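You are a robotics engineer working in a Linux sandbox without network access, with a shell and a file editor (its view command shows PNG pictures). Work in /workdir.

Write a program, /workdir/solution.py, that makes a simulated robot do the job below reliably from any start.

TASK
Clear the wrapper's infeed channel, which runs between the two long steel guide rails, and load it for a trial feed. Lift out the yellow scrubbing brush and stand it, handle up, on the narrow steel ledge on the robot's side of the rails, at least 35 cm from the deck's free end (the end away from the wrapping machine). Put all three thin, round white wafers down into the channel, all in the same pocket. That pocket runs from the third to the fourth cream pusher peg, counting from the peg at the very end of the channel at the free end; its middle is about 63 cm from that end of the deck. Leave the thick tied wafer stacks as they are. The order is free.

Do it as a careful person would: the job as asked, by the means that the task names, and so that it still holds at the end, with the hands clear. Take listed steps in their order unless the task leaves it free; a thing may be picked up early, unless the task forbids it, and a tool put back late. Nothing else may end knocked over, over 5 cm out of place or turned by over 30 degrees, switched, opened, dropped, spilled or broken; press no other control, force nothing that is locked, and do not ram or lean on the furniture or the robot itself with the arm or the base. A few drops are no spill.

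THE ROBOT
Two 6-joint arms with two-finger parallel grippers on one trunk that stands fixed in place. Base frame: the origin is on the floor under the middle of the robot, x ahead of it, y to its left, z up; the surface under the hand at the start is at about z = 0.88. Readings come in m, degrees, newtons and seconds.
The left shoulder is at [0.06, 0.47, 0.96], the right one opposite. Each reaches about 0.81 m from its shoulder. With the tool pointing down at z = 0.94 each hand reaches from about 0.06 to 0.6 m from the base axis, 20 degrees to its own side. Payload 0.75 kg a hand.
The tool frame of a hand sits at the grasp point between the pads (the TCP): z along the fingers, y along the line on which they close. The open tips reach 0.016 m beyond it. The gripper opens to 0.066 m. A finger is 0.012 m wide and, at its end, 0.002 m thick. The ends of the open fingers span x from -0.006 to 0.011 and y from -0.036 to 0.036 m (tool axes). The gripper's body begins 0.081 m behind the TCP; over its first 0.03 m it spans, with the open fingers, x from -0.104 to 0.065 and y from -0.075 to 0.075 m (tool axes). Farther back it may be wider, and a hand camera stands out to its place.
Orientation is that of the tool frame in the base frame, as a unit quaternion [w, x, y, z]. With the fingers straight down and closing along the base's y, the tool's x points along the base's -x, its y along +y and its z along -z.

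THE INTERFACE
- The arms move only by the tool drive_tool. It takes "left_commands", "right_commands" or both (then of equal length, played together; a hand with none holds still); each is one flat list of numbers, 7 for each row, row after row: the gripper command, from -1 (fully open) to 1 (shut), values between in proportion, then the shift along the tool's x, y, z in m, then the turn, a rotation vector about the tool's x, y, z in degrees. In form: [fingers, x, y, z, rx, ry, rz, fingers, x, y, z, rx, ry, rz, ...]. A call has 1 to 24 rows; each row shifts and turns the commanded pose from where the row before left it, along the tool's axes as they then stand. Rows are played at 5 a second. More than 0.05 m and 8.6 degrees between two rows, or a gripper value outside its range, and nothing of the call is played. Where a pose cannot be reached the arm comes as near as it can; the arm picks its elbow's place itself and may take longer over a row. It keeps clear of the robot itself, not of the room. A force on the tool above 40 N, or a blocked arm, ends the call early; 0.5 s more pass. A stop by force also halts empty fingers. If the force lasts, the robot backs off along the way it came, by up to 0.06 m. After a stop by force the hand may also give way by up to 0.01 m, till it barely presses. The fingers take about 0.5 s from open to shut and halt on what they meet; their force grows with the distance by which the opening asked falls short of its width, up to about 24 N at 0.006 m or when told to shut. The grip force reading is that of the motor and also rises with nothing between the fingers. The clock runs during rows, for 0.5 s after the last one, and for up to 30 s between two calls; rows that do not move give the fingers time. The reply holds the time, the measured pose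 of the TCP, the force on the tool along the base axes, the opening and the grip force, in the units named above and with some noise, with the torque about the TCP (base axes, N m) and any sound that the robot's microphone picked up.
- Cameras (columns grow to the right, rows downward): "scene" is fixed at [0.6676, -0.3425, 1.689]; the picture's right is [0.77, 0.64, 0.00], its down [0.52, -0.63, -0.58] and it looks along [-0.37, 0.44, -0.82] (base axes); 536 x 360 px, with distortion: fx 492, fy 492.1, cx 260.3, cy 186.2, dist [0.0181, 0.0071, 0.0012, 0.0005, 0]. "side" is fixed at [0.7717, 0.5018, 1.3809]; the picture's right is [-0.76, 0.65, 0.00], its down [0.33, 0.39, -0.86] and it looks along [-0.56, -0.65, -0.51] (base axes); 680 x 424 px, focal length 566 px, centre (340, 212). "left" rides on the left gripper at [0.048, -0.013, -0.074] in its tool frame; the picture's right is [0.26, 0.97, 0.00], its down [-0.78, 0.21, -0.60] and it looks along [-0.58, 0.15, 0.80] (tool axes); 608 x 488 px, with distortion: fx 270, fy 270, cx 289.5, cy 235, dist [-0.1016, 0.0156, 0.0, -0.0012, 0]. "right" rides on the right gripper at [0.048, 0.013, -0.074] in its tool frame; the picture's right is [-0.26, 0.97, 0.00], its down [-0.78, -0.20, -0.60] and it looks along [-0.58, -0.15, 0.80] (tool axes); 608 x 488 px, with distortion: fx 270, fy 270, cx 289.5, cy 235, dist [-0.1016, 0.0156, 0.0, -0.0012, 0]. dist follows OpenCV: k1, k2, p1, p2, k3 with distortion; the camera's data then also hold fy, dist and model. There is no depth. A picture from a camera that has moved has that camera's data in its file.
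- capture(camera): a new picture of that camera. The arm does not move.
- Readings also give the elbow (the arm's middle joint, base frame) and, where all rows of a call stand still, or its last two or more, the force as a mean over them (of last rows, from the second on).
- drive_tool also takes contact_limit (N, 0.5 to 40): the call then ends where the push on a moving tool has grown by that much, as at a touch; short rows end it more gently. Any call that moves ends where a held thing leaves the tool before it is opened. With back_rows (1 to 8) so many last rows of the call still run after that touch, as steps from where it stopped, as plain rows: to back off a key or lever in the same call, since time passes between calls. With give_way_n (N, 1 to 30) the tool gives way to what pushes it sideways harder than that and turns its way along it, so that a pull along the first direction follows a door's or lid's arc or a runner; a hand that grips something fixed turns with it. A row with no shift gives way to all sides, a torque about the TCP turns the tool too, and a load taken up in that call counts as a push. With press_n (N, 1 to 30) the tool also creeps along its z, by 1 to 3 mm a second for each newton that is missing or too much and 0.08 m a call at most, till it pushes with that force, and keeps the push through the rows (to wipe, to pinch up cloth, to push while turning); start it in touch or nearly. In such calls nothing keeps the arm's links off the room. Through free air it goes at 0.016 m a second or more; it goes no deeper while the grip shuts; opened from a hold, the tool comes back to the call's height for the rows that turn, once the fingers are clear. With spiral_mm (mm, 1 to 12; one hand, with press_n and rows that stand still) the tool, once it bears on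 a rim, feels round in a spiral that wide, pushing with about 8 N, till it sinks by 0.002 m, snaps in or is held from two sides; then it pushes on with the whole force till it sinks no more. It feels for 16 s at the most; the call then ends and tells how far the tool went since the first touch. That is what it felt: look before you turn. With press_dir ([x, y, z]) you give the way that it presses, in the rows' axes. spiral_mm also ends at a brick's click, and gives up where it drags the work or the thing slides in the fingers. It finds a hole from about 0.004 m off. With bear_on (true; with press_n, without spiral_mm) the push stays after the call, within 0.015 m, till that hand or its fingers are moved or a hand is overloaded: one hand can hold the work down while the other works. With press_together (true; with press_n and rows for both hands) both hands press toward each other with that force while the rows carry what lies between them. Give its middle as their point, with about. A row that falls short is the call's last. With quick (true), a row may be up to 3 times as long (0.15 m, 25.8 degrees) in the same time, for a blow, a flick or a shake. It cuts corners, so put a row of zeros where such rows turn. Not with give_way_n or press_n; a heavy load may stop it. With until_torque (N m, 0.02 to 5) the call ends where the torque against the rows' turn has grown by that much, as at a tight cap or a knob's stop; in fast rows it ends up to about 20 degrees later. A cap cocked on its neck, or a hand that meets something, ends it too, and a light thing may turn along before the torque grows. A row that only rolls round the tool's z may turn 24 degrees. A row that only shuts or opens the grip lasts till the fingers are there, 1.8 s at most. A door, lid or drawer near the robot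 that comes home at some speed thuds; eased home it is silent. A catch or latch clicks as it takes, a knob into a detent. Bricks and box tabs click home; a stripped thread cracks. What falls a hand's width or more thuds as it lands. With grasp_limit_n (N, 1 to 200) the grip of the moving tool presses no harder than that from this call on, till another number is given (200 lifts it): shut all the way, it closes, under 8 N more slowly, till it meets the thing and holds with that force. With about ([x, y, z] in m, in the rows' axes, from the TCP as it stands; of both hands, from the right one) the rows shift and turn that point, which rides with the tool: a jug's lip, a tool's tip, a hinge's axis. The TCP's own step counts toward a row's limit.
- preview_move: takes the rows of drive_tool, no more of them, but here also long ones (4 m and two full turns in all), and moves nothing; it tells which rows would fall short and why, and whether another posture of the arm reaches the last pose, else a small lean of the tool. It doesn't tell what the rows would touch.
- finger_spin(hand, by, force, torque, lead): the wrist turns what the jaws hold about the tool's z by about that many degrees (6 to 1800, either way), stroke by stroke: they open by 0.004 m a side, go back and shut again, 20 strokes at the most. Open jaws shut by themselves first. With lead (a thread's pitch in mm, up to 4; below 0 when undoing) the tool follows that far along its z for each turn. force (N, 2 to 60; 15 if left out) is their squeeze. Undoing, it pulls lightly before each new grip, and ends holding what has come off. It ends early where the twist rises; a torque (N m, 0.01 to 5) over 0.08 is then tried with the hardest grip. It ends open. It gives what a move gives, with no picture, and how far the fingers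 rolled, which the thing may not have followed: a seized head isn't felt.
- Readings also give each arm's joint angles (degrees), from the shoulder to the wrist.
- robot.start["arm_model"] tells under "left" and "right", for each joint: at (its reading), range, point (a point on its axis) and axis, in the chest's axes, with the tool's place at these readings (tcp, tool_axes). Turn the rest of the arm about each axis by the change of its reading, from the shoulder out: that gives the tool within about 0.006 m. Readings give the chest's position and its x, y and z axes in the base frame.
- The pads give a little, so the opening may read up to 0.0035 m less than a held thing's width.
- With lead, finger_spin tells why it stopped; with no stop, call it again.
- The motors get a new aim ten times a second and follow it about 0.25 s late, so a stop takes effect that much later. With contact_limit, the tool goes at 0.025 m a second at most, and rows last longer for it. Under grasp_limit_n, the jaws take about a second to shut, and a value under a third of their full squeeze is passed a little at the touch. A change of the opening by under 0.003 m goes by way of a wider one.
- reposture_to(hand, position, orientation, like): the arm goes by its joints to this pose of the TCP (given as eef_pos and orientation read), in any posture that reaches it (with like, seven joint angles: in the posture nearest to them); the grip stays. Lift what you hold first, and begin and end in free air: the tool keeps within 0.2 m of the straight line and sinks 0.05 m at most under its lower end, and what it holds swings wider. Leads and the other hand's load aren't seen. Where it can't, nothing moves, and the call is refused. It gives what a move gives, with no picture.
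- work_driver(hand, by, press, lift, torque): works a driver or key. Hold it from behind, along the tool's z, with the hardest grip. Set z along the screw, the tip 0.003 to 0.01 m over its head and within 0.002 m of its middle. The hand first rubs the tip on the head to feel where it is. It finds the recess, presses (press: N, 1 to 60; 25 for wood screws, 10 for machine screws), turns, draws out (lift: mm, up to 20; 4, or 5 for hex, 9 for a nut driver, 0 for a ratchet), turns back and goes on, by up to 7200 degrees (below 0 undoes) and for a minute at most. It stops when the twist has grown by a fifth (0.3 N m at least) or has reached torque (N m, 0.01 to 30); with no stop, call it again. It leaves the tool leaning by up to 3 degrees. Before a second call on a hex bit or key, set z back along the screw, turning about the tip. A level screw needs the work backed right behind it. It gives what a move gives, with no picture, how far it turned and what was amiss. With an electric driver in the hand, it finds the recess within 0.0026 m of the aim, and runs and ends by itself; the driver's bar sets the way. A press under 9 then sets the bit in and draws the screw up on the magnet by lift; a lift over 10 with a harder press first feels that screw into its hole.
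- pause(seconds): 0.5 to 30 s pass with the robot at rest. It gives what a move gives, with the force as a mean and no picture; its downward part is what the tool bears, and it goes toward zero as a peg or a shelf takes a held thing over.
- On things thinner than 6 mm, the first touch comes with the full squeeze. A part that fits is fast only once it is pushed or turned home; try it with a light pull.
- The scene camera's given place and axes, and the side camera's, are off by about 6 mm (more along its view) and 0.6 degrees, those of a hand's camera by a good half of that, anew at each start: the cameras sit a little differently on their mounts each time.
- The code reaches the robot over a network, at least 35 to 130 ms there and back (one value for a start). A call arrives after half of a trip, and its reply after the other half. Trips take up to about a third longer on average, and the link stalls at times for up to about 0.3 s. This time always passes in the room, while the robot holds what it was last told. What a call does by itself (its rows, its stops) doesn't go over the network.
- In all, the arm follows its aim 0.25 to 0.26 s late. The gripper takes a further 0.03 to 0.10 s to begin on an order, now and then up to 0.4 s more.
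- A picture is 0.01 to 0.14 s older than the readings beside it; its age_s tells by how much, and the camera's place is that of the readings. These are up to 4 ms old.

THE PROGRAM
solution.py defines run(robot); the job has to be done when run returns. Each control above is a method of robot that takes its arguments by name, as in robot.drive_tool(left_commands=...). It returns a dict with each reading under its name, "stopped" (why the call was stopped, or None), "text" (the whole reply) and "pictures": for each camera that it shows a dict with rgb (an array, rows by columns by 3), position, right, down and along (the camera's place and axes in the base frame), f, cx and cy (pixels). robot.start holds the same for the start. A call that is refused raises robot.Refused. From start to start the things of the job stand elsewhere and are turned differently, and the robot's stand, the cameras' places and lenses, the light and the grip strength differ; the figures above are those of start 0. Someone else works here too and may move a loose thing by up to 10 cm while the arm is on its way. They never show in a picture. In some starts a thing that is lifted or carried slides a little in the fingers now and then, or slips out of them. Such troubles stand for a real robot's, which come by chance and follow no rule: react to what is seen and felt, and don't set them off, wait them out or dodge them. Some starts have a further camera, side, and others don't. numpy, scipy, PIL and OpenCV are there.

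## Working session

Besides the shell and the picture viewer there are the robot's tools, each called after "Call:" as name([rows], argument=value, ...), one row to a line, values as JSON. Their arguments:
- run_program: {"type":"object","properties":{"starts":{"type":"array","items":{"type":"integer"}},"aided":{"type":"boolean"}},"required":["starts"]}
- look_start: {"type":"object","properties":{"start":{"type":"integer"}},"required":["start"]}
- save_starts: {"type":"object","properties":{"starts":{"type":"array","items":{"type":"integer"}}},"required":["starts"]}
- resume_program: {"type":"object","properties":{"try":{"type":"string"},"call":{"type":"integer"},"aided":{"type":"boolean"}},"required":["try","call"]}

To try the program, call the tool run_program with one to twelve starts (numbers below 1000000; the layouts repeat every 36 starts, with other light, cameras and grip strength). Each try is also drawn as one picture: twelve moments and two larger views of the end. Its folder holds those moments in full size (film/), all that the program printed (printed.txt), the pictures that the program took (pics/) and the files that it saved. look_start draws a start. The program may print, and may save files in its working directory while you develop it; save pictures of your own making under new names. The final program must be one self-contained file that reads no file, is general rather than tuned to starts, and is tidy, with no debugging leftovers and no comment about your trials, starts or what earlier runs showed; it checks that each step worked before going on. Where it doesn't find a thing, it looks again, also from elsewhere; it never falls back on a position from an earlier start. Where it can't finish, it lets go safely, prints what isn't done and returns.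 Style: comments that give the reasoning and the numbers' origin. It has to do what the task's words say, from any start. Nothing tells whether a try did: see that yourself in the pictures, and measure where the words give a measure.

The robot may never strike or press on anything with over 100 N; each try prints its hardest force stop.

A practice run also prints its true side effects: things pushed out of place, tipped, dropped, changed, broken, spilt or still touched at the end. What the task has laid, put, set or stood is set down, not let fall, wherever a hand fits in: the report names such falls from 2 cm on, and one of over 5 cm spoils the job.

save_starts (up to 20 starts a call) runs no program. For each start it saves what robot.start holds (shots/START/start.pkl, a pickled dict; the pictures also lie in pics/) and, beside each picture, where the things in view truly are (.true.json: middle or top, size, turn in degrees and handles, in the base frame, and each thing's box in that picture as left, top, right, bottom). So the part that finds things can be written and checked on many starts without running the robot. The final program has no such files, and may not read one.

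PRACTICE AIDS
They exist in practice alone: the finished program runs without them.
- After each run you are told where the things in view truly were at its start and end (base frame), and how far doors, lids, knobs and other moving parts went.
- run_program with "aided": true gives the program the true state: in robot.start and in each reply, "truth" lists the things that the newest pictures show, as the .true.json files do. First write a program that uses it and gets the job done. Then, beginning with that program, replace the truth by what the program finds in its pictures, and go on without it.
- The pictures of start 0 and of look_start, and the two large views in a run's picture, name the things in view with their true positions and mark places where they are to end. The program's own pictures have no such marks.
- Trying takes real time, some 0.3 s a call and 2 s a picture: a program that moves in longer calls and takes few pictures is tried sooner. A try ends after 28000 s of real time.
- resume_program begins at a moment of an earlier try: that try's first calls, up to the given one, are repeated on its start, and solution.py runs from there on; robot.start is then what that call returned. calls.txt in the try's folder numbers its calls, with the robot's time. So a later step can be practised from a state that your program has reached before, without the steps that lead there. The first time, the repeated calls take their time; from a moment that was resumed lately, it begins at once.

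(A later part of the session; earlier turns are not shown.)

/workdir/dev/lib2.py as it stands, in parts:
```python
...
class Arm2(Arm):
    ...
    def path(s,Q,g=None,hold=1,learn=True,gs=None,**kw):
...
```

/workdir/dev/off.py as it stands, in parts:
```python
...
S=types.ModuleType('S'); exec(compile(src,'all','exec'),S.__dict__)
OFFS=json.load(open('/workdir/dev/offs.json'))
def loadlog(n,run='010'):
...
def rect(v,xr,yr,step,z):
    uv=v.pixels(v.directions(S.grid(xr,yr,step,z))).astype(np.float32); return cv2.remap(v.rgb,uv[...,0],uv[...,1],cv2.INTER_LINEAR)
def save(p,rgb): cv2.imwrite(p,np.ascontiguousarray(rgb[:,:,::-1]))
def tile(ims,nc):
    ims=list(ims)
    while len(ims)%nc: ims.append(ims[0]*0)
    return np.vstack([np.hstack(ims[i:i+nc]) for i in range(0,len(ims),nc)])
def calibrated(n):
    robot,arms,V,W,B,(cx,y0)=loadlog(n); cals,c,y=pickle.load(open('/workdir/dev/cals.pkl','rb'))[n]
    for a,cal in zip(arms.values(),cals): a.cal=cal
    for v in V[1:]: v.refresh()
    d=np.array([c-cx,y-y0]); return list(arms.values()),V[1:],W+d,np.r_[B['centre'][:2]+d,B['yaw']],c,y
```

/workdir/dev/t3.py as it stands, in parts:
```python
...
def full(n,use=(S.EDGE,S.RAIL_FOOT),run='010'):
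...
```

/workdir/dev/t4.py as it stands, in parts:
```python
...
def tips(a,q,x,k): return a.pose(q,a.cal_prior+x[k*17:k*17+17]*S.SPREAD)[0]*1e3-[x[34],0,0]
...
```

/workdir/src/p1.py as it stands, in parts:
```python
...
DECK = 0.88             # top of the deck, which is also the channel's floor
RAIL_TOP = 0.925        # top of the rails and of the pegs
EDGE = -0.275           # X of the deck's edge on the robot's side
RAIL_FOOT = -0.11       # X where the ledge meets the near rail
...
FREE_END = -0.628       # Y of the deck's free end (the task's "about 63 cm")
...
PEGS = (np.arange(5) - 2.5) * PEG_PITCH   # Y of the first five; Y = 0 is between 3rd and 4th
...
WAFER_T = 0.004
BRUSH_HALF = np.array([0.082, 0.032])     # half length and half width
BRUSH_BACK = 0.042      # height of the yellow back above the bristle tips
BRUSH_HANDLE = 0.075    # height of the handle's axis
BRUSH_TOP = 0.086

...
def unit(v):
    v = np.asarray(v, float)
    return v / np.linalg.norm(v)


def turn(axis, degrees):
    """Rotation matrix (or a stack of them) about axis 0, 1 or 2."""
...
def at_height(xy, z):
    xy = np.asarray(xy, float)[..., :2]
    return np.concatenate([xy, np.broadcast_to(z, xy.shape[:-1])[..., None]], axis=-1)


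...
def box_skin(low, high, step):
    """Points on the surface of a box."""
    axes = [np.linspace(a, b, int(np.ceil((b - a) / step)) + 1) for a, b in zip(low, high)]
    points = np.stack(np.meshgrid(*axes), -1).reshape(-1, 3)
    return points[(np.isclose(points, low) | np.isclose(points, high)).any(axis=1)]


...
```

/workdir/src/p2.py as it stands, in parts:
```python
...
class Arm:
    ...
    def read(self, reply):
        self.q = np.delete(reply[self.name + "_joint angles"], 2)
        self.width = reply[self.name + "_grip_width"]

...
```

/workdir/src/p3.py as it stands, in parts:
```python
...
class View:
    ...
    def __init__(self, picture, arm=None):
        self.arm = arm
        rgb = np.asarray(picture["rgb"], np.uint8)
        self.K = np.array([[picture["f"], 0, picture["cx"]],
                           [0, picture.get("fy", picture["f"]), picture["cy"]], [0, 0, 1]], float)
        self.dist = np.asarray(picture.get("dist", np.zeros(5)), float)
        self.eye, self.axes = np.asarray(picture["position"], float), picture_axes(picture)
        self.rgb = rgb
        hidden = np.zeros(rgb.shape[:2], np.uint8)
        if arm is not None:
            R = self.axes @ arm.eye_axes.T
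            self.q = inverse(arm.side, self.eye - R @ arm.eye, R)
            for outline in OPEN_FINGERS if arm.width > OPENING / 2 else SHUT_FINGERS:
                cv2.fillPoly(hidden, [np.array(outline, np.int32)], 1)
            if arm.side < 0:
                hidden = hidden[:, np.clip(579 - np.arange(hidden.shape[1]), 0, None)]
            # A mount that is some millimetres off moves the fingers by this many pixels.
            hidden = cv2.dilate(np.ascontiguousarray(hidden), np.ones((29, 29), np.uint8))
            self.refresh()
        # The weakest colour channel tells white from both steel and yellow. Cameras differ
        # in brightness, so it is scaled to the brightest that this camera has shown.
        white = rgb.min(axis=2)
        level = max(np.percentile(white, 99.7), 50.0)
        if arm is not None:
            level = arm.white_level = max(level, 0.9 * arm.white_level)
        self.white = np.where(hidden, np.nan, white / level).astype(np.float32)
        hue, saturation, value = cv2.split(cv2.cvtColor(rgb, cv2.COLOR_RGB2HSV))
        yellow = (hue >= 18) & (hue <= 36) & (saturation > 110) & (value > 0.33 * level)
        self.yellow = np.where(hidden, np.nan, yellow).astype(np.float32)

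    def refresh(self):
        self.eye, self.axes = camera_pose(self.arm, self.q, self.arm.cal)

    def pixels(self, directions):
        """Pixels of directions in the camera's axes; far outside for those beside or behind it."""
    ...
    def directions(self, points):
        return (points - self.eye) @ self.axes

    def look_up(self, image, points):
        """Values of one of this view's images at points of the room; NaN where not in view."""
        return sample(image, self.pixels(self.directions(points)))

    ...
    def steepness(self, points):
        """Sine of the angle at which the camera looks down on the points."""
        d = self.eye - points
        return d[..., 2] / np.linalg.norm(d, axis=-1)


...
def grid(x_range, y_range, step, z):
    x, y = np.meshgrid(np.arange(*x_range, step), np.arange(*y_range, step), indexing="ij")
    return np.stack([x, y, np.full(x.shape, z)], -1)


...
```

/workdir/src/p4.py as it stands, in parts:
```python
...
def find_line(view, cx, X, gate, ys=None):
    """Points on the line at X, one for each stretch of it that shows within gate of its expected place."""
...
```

View /workdir/pics/a.png

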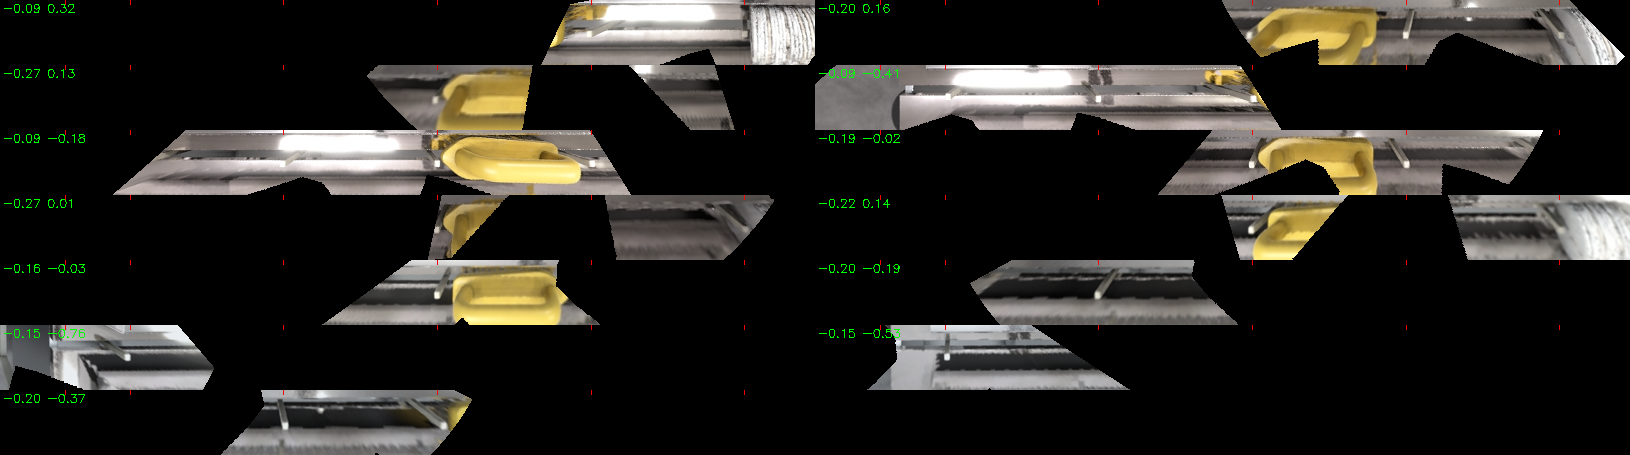

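```bash
cd /workdir && python3 - <<'E'
import sys; sys.path.insert(0,'/workdir/dev')
from off import *
ims=[]
for n in (1,3,5,13,24,29,33,34):
    A,V,W,B,cx,y0=calibrated(n); k=0
    xr,yr=(cx-0.30,cx+0.02),(y0-0.72,y0-0.36)
    P=S.grid(xr,yr,0.0018,0.88); E=S.grid((cx-0.27,cx-0.05),(y0-0.628,y0-0.627),0.005,0.88)
    for v in sorted(V,key=lambda v:-np.nansum(np.isfinite(v.look_up(v.white,E))*v.steepness(E)**3))[:2]:
        ok=np.isfinite(v.look_up(v.white,P))
        im=rect(v,xr,yr,0.0018,0.88)*ok[...,None]
        cv2.putText(im,'%d %.2f %.2f'%(n,v.eye[0]-cx,v.eye[1]-y0),(2,22),0,0.4,(0,255,0),1)
        im[:8,int((-0.628+0.72)/0.0018)]=(255,0,0); ims.append(im[:177,:199])
a=tile(ims,8); ims=[]
for n in (1,24,29,33):
    A,V,W,B,cx,y0=calibrated(n); xr,yr=(B[0]-0.07,B[0]+0.07),(B[1]-0.12,B[1]+0.12)
    P=S.grid(xr,yr,0.0012,0.922)
    for v in sorted(V,key=lambda v:-np.nansum(np.isfinite(v.look_up(v.white,P))*v.steepness(P)**3))[:2]:
        im=rect(v,xr,yr,0.0012,0.922); ims.append(im[:116,:199]); m=v.look_up(v.yellow,P); ims.append(np.repeat(np.nan_to_num(m*255,nan=80)[:116,:199,None],3,2).astype(np.uint8))
save('/workdir/pics/a.png',np.vstack([a,tile(ims,8)]))
E
```

```text
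(no output)
```

View /workdir/pics/a.png

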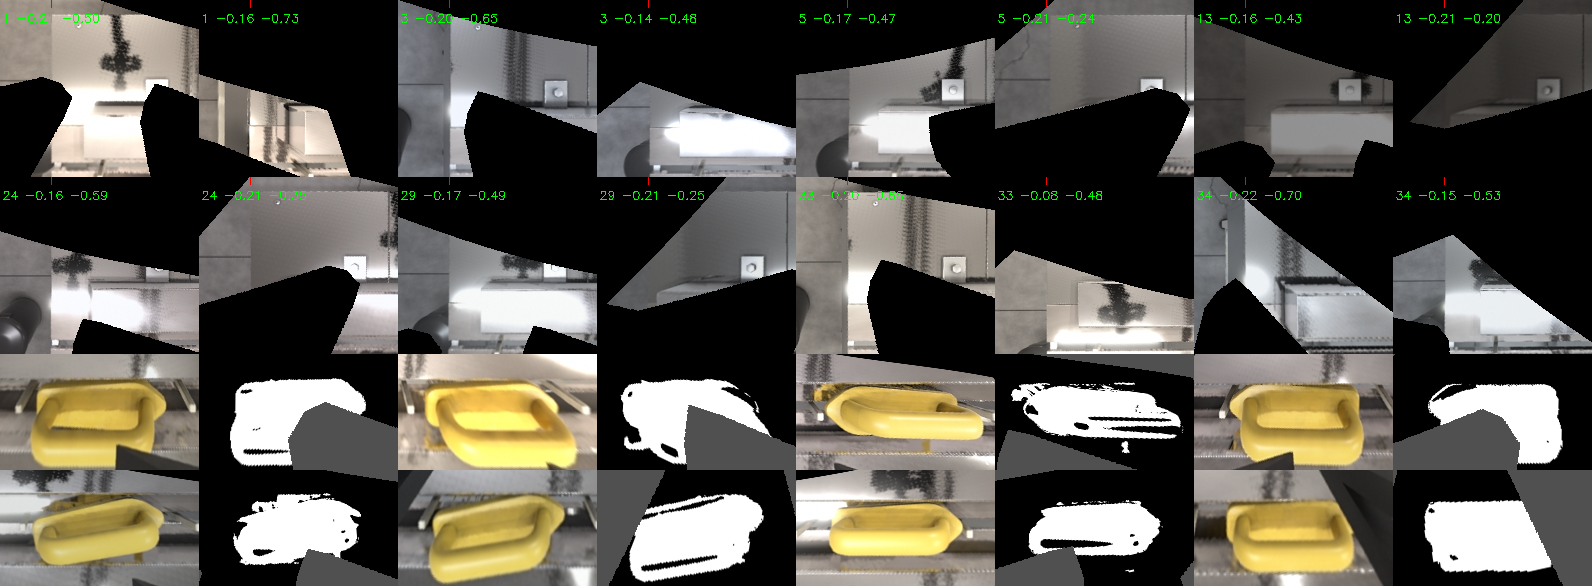

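```bash
cd /workdir && python3 - <<'E'
s=open('src/p3.py').read()
a=s.index("        hue, saturation, value = cv2.split"); b=s.index("    def refresh")
s=s[:a]+'''        # Yellow has red and green alike and little blue: +1 on the brush, -1 off it. The
        # brush's dimmer mirror images in the rails come out near 0.
        red, green, blue = np.moveaxis(rgb / level, 2, 0)
        yellow = np.clip((green - blue - np.maximum(red - 1.35 * green, 0) - 0.2) / 0.08, -1, 1)
        yellow[red < 0.9 * green] = -1
        self.yellow = np.where(hidden, 0, yellow).astype(np.float32)

'''+s[b:]
open('src/p3.py','w').write(s)
E
cat >> src/p4.py <<'E'


def find_pocket(views, cx):
    """y of the pocket's middle, and whether both the pegs and the deck's free end bear it out.

    The pegs give the place to within whole pitches; the free end gives the count.
    """
    ys = np.arange(-1.15, 0.9, 0.001)
    pegs, ends = np.zeros(len(ys)), np.zeros(len(ys))
    for view in views:
        # A peg's top is a bright spot on the centre line, darker 9 mm to either side.
        points = grid(cx + np.array([-0.002, 0.0021]), (ys[0], ys[-1] + 0.0005), 0.001, RAIL_TOP - 0.007)
        line = gaussian_filter1d(view.look_up(view.white, points).mean(axis=0), 1.5)
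        spot = np.nan_to_num(line - np.maximum(np.roll(line, 9), np.roll(line, -9)))
        pegs += np.clip(spot / 0.2, 0, 1) * (view.steepness(points[0]) > 0.55)
        # The free end is a straight step from the floor up to brighter steel, right across the ledge.
        x, y = np.meshgrid(cx + np.linspace(EDGE + 0.01, RAIL_FOOT - 0.01, 15), ys, indexing="ij")
        points = np.stack([x, y, np.full(x.shape, DECK)], -1)
        strip = np.log(view.look_up(view.white, points) + 0.1)
        step = np.nan_to_num(np.roll(strip, -4, axis=1) - np.roll(strip, 4, axis=1))
        ends += np.clip(np.percentile(step, 35, axis=0) / 0.15, 0, 1) * (view.steepness(points[7]) > 0.55)
    pegs, ends = (gaussian_filter1d(maximum_filter1d(np.minimum(votes, 2), 5), 2) for votes in (pegs, ends))
    candidates = np.arange(-0.45, 0.5, 0.001)
    comb = sum(np.interp(candidates + Y, ys, pegs) for Y in PEGS)
    end = np.interp(candidates + FREE_END, ys, ends)
    best = np.argmax(comb + 2 * end)
    return candidates[best], comb[best] > 1.5 and end[best] > 0.4


# --------------------------------------------------------------------------
# Finding the brush
# --------------------------------------------------------------------------

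def bar(a, b, radius):
    """Corners of a round-ended bar from a to b."""
    ball = np.array([unit(v) for v in itertools.product((-1, 0, 1), repeat=3) if any(v)]) * radius
    return np.vstack([ball + a, ball + b])


# The brush's yellow parts, each convex: x runs toward its pointed end, z up from the bristle tips.
BRUSH_OUTLINE = [(-0.08, 0.024), (-0.072, 0.031), (0.04, 0.031), (0.062, 0.021), (0.081, 0.003)]
BRUSH_PARTS = [np.array([[x, side * y, z] for x, y in BRUSH_OUTLINE for side in (1, -1) for z in (0.028, BRUSH_BACK)]),
               bar([-0.058, 0, 0.073], [0.038, 0, 0.073], 0.0115),
               bar([-0.066, 0, 0.045], [-0.064, 0, 0.068], 0.0115),
               bar([0.05, 0, 0.045], [0.045, 0, 0.068], 0.0115)]
HANDLE = np.array([-0.01, 0.0, BRUSH_HANDLE])     # where it is gripped: the middle of the handle


def brush_overlap(view, p, R):
    """Yellow pixels less other pixels within the brush's outline, were it at this pose; and their count."""
    outlines = [view.pixels(view.directions(p + part @ R.T)) for part in BRUSH_PARTS]
    corners = np.vstack(outlines)
    low = np.clip(corners.min(axis=0), 0, view.yellow.shape[::-1]).astype(int)
    high = np.clip(corners.max(axis=0) + 2, 0, view.yellow.shape[::-1]).astype(int)
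    if np.any(high <= low) or np.any(corners == -10.0):
        return 0.0, 0
    mask = np.zeros((high - low)[::-1], np.uint8)
    for outline in outlines:
        cv2.fillConvexPoly(mask, cv2.convexHull(((outline - low) * 16).astype(np.int32)), 1, shift=4)
    inside = view.yellow[low[1]:high[1], low[0]:high[0]][mask > 0]
    return float(inside.sum()), int(np.count_nonzero(inside))


def yellow_patch(view):
    """Points, at the height of the brush's back, of the largest yellow patch about the machine."""
    step = 0.004
    points = grid((0.15, 0.95), (-0.9, 0.9), step, DECK + BRUSH_BACK + 0.008)
    mask = (view.look_up(view.yellow, points) > 0.3) & (view.steepness(points) > 0.35)
    mask = cv2.morphologyEx(mask.astype(np.uint8), cv2.MORPH_CLOSE, np.ones((3, 3), np.uint8))
    count, labels, stats, _ = cv2.connectedComponentsWithStats(mask)
    # The brush covers about 0.01 square metres; allow for a part hidden and for a slanted view.
    sizes = [area if 0.003 < area * step ** 2 < 0.04 else 0 for area in stats[1:, cv2.CC_STAT_AREA]]
    return points[labels == 1 + np.argmax(sizes)] if count > 1 and max(sizes) else None


def climb(score, x, steps, halvings=3):
    """Pattern search for the highest score."""
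    best, steps = score(x), np.array(steps, float)
    for _ in range(halvings + 1):
        better = True
        while better:
            better = False
            for move in np.vstack([np.diag(steps), -np.diag(steps)]):
                if move.any() and (value := score(x + move)) > best:
                    x, best, better = x + move, value, True
        steps /= 2
    return x, best


def brush_pose(x):
    """Pose from (x, y, z of its middle, heading, roll about its length, pitch)."""
    R = turn(2, x[3]) @ turn(1, x[5]) @ turn(0, x[4])
    return x[:3] - R[:, 2] * BRUSH_BACK, R


def fit_brush(views, any_pose=False):
    """Pose of the brush that best explains the yellow in the views, and how well (0 to 1).

    It is taken to stand at deck height unless any_pose is set, which needs views from two sides.
    """
    patches = [patch for patch in map(yellow_patch, views) if patch is not None]
    if not patches:
        return None, None, 0.0
    patch = max(patches, key=len)[:, :2]
    middle = patch.mean(axis=0)
    length = np.linalg.svd(patch - middle, full_matrices=False)[2][0]
    heading = np.degrees(np.arctan2(length[1], length[0]))
    # All the yellow near it counts, so that a pose which leaves some unexplained rates lower.
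    yellow = 0.0
    for view in views:
        near = view.pixels(view.directions(at_height(middle, 0.93) + box_skin([-0.11] * 2 + [-0.05], [0.11] * 2 + [0.07], 1)))
        low, high = np.maximum(near.min(axis=0), 0).astype(int), np.maximum(near.max(axis=0), 0).astype(int)
        yellow += np.maximum(view.yellow[low[1]:high[1], low[0]:high[0]], 0).sum()

    def score(x):
        return sum(brush_overlap(view, *brush_pose(x))[0] for view in views) / max(yellow, 1.0)

    steps = [0.008, 0.008, 0.008 * any_pose, 8, 16 * any_pose, 8 * any_pose]
    x, quality = max((climb(score, np.r_[middle, DECK + BRUSH_BACK, heading + flip, roll, 0], steps)
                      for flip in (0, 180) for roll in ((0, 80, -80, 180) if any_pose else (0,))), key=lambda r: r[1])
    return (*brush_pose(x), quality)
E
cat > dev/t7.py <<'E'
import sys; sys.path.insert(0,'/workdir/dev')
from off import *
ims=[]
for n in (1,3,5,13,24,29,33,34):
    A,V,W,B,cx,y0=calibrated(n); t=time.time(); y,ok=S.find_pocket(V,cx); print(n,'y0 err %.1f'%((y-y0)*1e3),ok,round(time.time()-t,1),end=' | ')
    P=S.grid((B[0]-0.05,B[0]+0.07),(B[1]-0.1,B[1]+0.1),0.004,0.922)
    vs=sorted(V,key=lambda v:-np.nansum(np.isfinite(v.look_up(v.white,P))*v.steepness(P)))[:3]
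    for use,anyp in(([vs[0]],0),([vs[1]],0),(vs[:2],0),(vs,1)):
        t=time.time(); p,R,q=S.fit_brush(use,anyp); print(((p-[B[0],B[1],0.88])*1e3).round(0),round((np.degrees(np.arctan2(R[1,0],R[0,0]))-B[2]+180)%360-180),round(np.degrees(np.arccos(min(1,R[2,2])))),'%.2f %.1fs'%(q,time.time()-t),end=' | ')
    print()
    v=vs[0]; im=v.rgb.copy(); p,R=S.brush_pose(np.r_[B[:2],0.922,B[2],0,0])
    c=v.pixels(v.directions(np.r_[B[:2],0.94])).astype(int); im=np.pad(im,((120,120),(120,120),(0,0)))[c[1]+40:c[1]+200,c[0]+20:c[0]+220]; im=cv2.resize(im,None,fx=2,fy=2)
    for part in S.BRUSH_PARTS:
        o=(v.pixels(v.directions(p+part@R.T))-c+[100.25,80.25])*2; cv2.polylines(im,[cv2.convexHull(o.astype(np.int32))],True,(0,0,255),1)
    y=np.pad(v.yellow,120)[c[1]+40:c[1]+200,c[0]+20:c[0]+220]; im[:80,:100]=cv2.resize(((y+1)*127).astype(np.uint8),(100,80))[...,None]
    ims.append(im)
save('/workdir/pics/a.png',tile(ims,4))
E
python3 dev/t7.py
```

```text
1 y0 err -0.5 True 0.0 | [4. 3. 0.] 3 0 0.94 0.0s | [ 4. -0.  0.] 3 0 0.92 0.0s | [4. 2. 0.] 3 0 0.93 0.1s | [42. -7. 35.] -158 80 1.26 0.7s | 
3 y0 err -1.8 True 0.0 | [ 7. -1.  0.] 6 0 0.95 0.0s | [10. -4.  0.] 177 0 0.74 0.0s | [7. 0. 0.] 6 0 0.88 0.1s | [ 4. -3. -4.] 0 9 0.91 0.6s | 
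5 y0 err 213.1 False 0.0 | [ 3. -0.  0.] 4 0 0.95 0.0s | [4. 0. 0.] 3 0 0.93 0.0s | [ 3. -1.  0.] 4 0 0.94 0.1s | [ 7.  2. -1.] 6 6 0.94 0.6s | 
13 y0 err 427.3 True 0.0 | [ 3. -2.  0.] 2 0 0.94 0.0s | [ 4. -1.  0.] 4 0 0.96 0.0s | [ 3. -1.  0.] 2 0 0.94 0.1s | [-0. -4.  2.] 1 2 0.91 0.6s | 
24 y0 err 212.0 False 0.0 | [ 3. -1.  0.] -1 0 0.84 0.0s | [ 8. -3.  0.] 0 0 0.90 0.0s | [ 5. -1.  0.] -2 0 0.85 0.1s | [ 2. -4.  0.] -4 6 0.87 0.6s | 
29 y0 err -1.2 False 0.0 | [4. 2. 0.] 3 0 0.94 0.0s | [4. 2. 0.] 2 0 0.94 0.0s | [4. 2. 0.] 2 0 0.94 0.0s | [ 5.  3. -2.] 5 4 0.94 0.6s | 
33 y0 err -0.1 True 0.0 | [5. 2. 0.] 5 0 0.94 0.0s | [4. 3. 0.] 5 0 0.92 0.0s | [4. 2. 0.] 5 0 0.93 0.1s | [ 4.  4. -5.] 4 4 1.09 0.7s | 
34 y0 err 0.4 True 0.0 | [5. 1. 0.] 4 0 0.97 0.0s | [8. 3. 0.] 4 0 0.93 0.0s | [6. 1. 0.] 5 0 0.96 0.1s | [14. -2.  1.] -2 13 0.94 0.8s | 
```

View /workdir/pics/a.png

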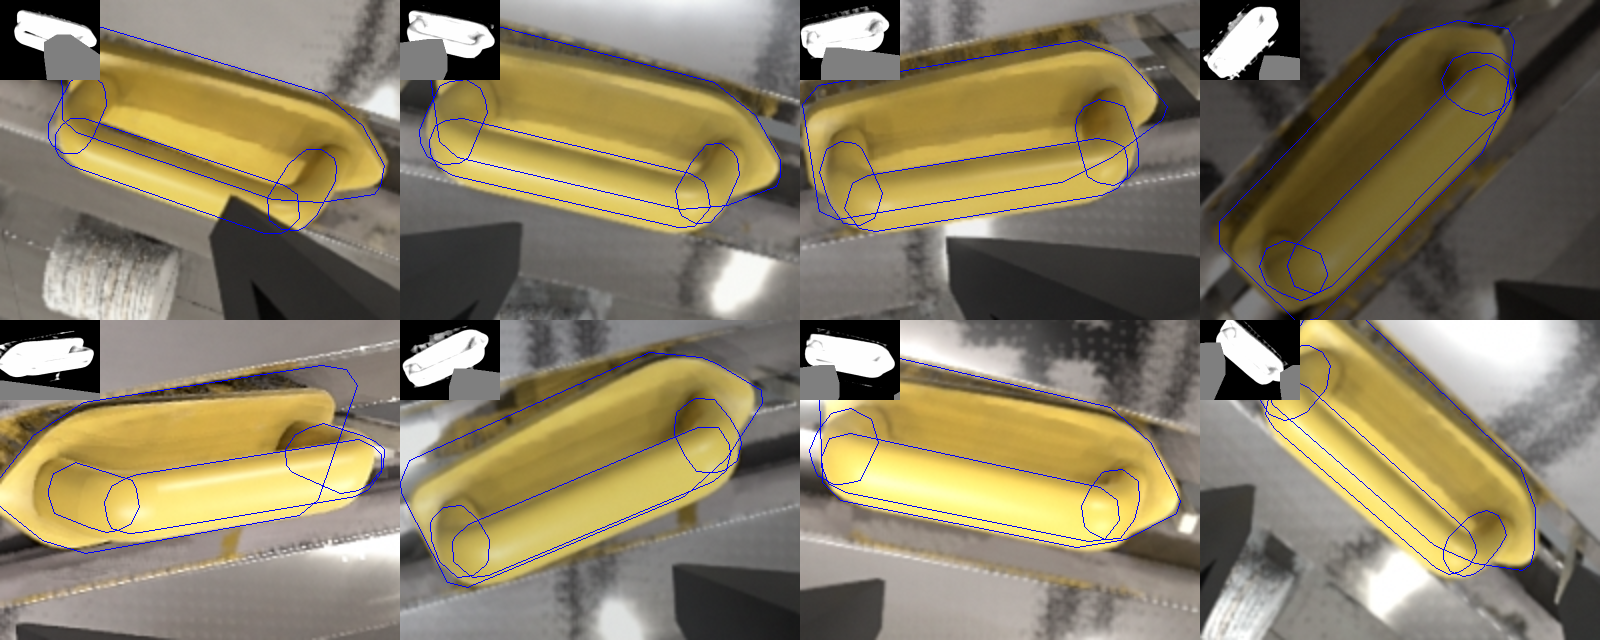

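```bash
cd /workdir && cat > dev/t8.py <<'E'
import sys; sys.path.insert(0,'/workdir/dev')
from off import *
D=[]
for n in (1,3,5,13,24,29,33,34):
    A,V,W,B,cx,y0=calibrated(n); p,R=S.brush_pose(np.r_[B[:2],0.922,B[2],0,0])
    D+=[(v,p,R) for v in V if S.brush_overlap(v,p,R)[1]>1500 and v.steepness(p)>0.6]
def mk(x):
    x=x/1000
    O=[(-0.081,x[0]-0.006),(-0.073,x[0]),(x[1],0.031),(x[2],x[3]),(0.081,0.003)]
    return [np.array([[a,s*b,z] for a,b in O for s in(1,-1) for z in(x[4],x[5])]),S.bar([x[6],0,x[7]],[x[8],0,x[7]],x[9]),S.bar([x[10],0,0.045],[x[10],0,x[11]],x[9]),S.bar([x[12],0,0.045],[x[12],0,x[11]],x[9])]
def score(x):
    S.BRUSH_PARTS=mk(x); return sum(S.brush_overlap(*d)[0] for d in D)
x0=np.array([26,35,60,23,34,42,-58,73,38,12,-66,66,48.]); print(len(D),score(x0))
x,b=S.climb(score,x0,[2]*13,2); print(x,b)
E
python3 dev/t8.py
```

```text
31 170020.42901611328
[ 23.5  39.5  63.   22.   34.5  33.5 -53.5  76.   34.   12.  -62.   65.   45. ] 175343.29931640625
```

```bash
cd /workdir && python3 - <<'E'
s=open('src/p1.py').read()
s=s.replace("BRUSH_BACK = 0.042      # height of the yellow back above the bristle tips\nBRUSH_HANDLE = 0.075    # height of the handle's axis\nBRUSH_TOP = 0.086",
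"BRUSH_MIDDLE = 0.042    # heights above the bristle tips: its middle,\nBRUSH_HANDLE = 0.075    # the axis of its handle\nBRUSH_TOP = 0.087       # and its top")
s=s.replace("BRUSH_HALF = np.array([0.082, 0.032])     # half length and half width\n","")
open('src/p1.py','w').write(s)
s=open('src/p4.py').read()
a=s.index("def find_pocket"); b=s.index("# --------------------------------------------------------------------------\n# Finding the brush")
s=s[:a]+'''def find_pocket(views, cx):
    """y of the pocket's middle, and whether both the pegs and the deck's free end bear it out.

    The pegs give the place to within whole pitches; the free end gives the count.
    """
    ys = np.arange(-1.15, 0.9, 0.001)
    pegs, ends, lines = np.zeros(len(ys)), np.zeros(len(ys)), []
    for view in views:
        # A peg's top is a bright spot on the centre line, darker 9 mm to either side.
        x, y = np.meshgrid(cx + np.linspace(-0.002, 0.002, 5), ys, indexing="ij")
        points = np.stack([x, y, np.full(x.shape, RAIL_TOP - 0.007)], -1)
        line = gaussian_filter1d(view.look_up(view.white, points).mean(axis=0), 1.5)
        spot = np.nan_to_num(line - np.maximum(np.roll(line, 9), np.roll(line, -9)))
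        pegs += np.clip(spot / 0.2, 0, 1) * (view.steepness(points[0]) > 0.55)
        # The free end is a straight step from the floor up to brighter steel, across the ledge.
        x, y = np.meshgrid(cx + np.linspace(-0.26, -0.16, 15), ys, indexing="ij")
        points = np.stack([x, y, np.full(x.shape, DECK)], -1)
        strip = np.log(view.look_up(view.white, points) + 0.1)
        step = np.nan_to_num(np.roll(strip, -4, axis=1) - np.roll(strip, 4, axis=1))
        ends += np.clip(np.median(step, axis=0) / 0.12, 0, 1) * (view.steepness(points[7]) > 0.55)
        lines += [p[1] for X in (EDGE, RAIL_FOOT) for p in find_line(view, cx, X, 0.003)]
    pegs, ends = (gaussian_filter1d(maximum_filter1d(np.minimum(votes, 2), 7), 2) for votes in (pegs, ends))
    candidates = np.arange(-0.45, 0.5, 0.001)
    comb = sum(np.interp(candidates + Y, ys, pegs) for Y in PEGS)
    end = np.interp(candidates + FREE_END, ys, ends)
    # Mirror images make steps too, but the deck's long lines run on past those.
    beyond = np.searchsorted(np.sort(lines), candidates + FREE_END - 0.03)
    best = np.argmax(comb + 2 * end - 0.3 * beyond)
    return candidates[best], comb[best] > 1.5 and end[best] > 0.5


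'''+s[b:]
a=s.index("BRUSH_OUTLINE ="); b=s.index("def brush_overlap")
s=s[:a]+'''BRUSH_OUTLINE = [(-0.081, 0.0175), (-0.073, 0.0235), (0.04, 0.031), (0.063, 0.022), (0.081, 0.003)]
BRUSH_PARTS = [np.array([[x, side * y, z] for x, y in BRUSH_OUTLINE for side in (1, -1) for z in (0.031, 0.036)]),
               bar([-0.054, 0, BRUSH_HANDLE], [0.034, 0, BRUSH_HANDLE], 0.012),
               bar([-0.062, 0, 0.045], [-0.062, 0, 0.065], 0.012),
               bar([0.045, 0, 0.045], [0.045, 0, 0.065], 0.012)]
BRUSH_BACK = box_skin([-0.082, -0.032, 0.0], [0.082, 0.032, 0.037], 0.017)      # bristles and back
BRUSH_ARCH = box_skin([-0.075, -0.012, 0.037], [0.058, 0.012, BRUSH_TOP], 0.03)


'''+s[b:]
s=s.replace("DECK + BRUSH_BACK + 0.008","DECK + BRUSH_MIDDLE + 0.008").replace("R[:, 2] * BRUSH_BACK, R","R[:, 2] * BRUSH_MIDDLE, R").replace("at the height of the brush's back","at the brush's height")
a=s.index("    # All the yellow near it counts")
s=s[:a]+'''
    def score(x):
        return sum(brush_overlap(view, *brush_pose(x))[0] for view in views)

    steps = [0.008, 0.008, 0.008 * any_pose, 8, 16 * any_pose, 8 * any_pose]
    x, best = max((climb(score, np.r_[middle, DECK + BRUSH_MIDDLE, heading + flip, roll, 0], steps)
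                   for flip in (0, 180) for roll in ((0, 80, -80, 180) if any_pose else (0,))), key=lambda r: r[1])
    p, R = brush_pose(x)
    return p, R, best / max(1, sum(brush_overlap(view, p, R)[1] for view in views))
'''
open('src/p4.py','w').write(s)
E
python3 dev/t7.py
```

```text
1 y0 err -0.5 True 0.1 | [-0.  2.  0.] 0 0 0.91 0.0s | [ 0. -3.  0.] 0 0 0.95 0.0s | [-0. -0.  0.] 0 0 0.90 0.1s | [  6. -10.   2.] -161 17 0.83 0.6s | 
3 y0 err -1.8 True 0.1 | [2. 1. 0.] 1 0 0.86 0.0s | [5. 2. 0.] -1 0 0.53 0.0s | [2. 0. 0.] 1 0 0.75 0.0s | [ 3. -1. -1.] 0 2 0.80 0.6s | 
5 y0 err 211.1 True 0.1 | [-1. -1.  0.] 0 0 0.89 0.0s | [-1.  0.  0.] 0 0 0.81 0.0s | [-1. -1.  0.] 0 0 0.85 0.1s | [-1. -0. -2.] 0 2 0.85 0.6s | 
13 y0 err -0.7 True 0.1 | [ 3. -1.  0.] 2 0 0.96 0.0s | [0. 1. 0.] -1 0 0.94 0.0s | [ 1. -0.  0.] 0 0 0.96 0.0s | [ 6. -5. 11.] 0 12 0.92 0.6s | 
24 y0 err -2.0 False 0.1 | [ 2. -1.  0.] 0 0 0.93 0.0s | [ 3. -1.  0.] 1 0 0.82 0.0s | [ 2. -1.  0.] 0 0 0.87 0.1s | [ 0. -1. -1.] -1 3 0.87 0.7s | 
29 y0 err -0.2 False 0.1 | [2. 1. 0.] 0 0 0.93 0.0s | [2. 1. 0.] 0 0 0.90 0.0s | [2. 1. 0.] 0 0 0.92 0.1s | [0. 1. 0.] 1 3 0.86 0.5s | 
33 y0 err -0.1 True 0.1 | [3. 2. 0.] 0 0 0.95 0.0s | [1. 1. 0.] 1 0 0.90 0.0s | [2. 1. 0.] 1 0 0.93 0.1s | [ 2.  2. -3.] 1 4 0.93 0.7s | 
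34 y0 err 0.4 True 0.1 | [2. 0. 0.] 0 0 0.93 0.0s | [ 3. -0.  0.] 2 0 0.86 0.0s | [3. 1. 0.] 0 0 0.92 0.1s | [ 8. -3. -6.] -4 4 0.93 0.7s | 
```

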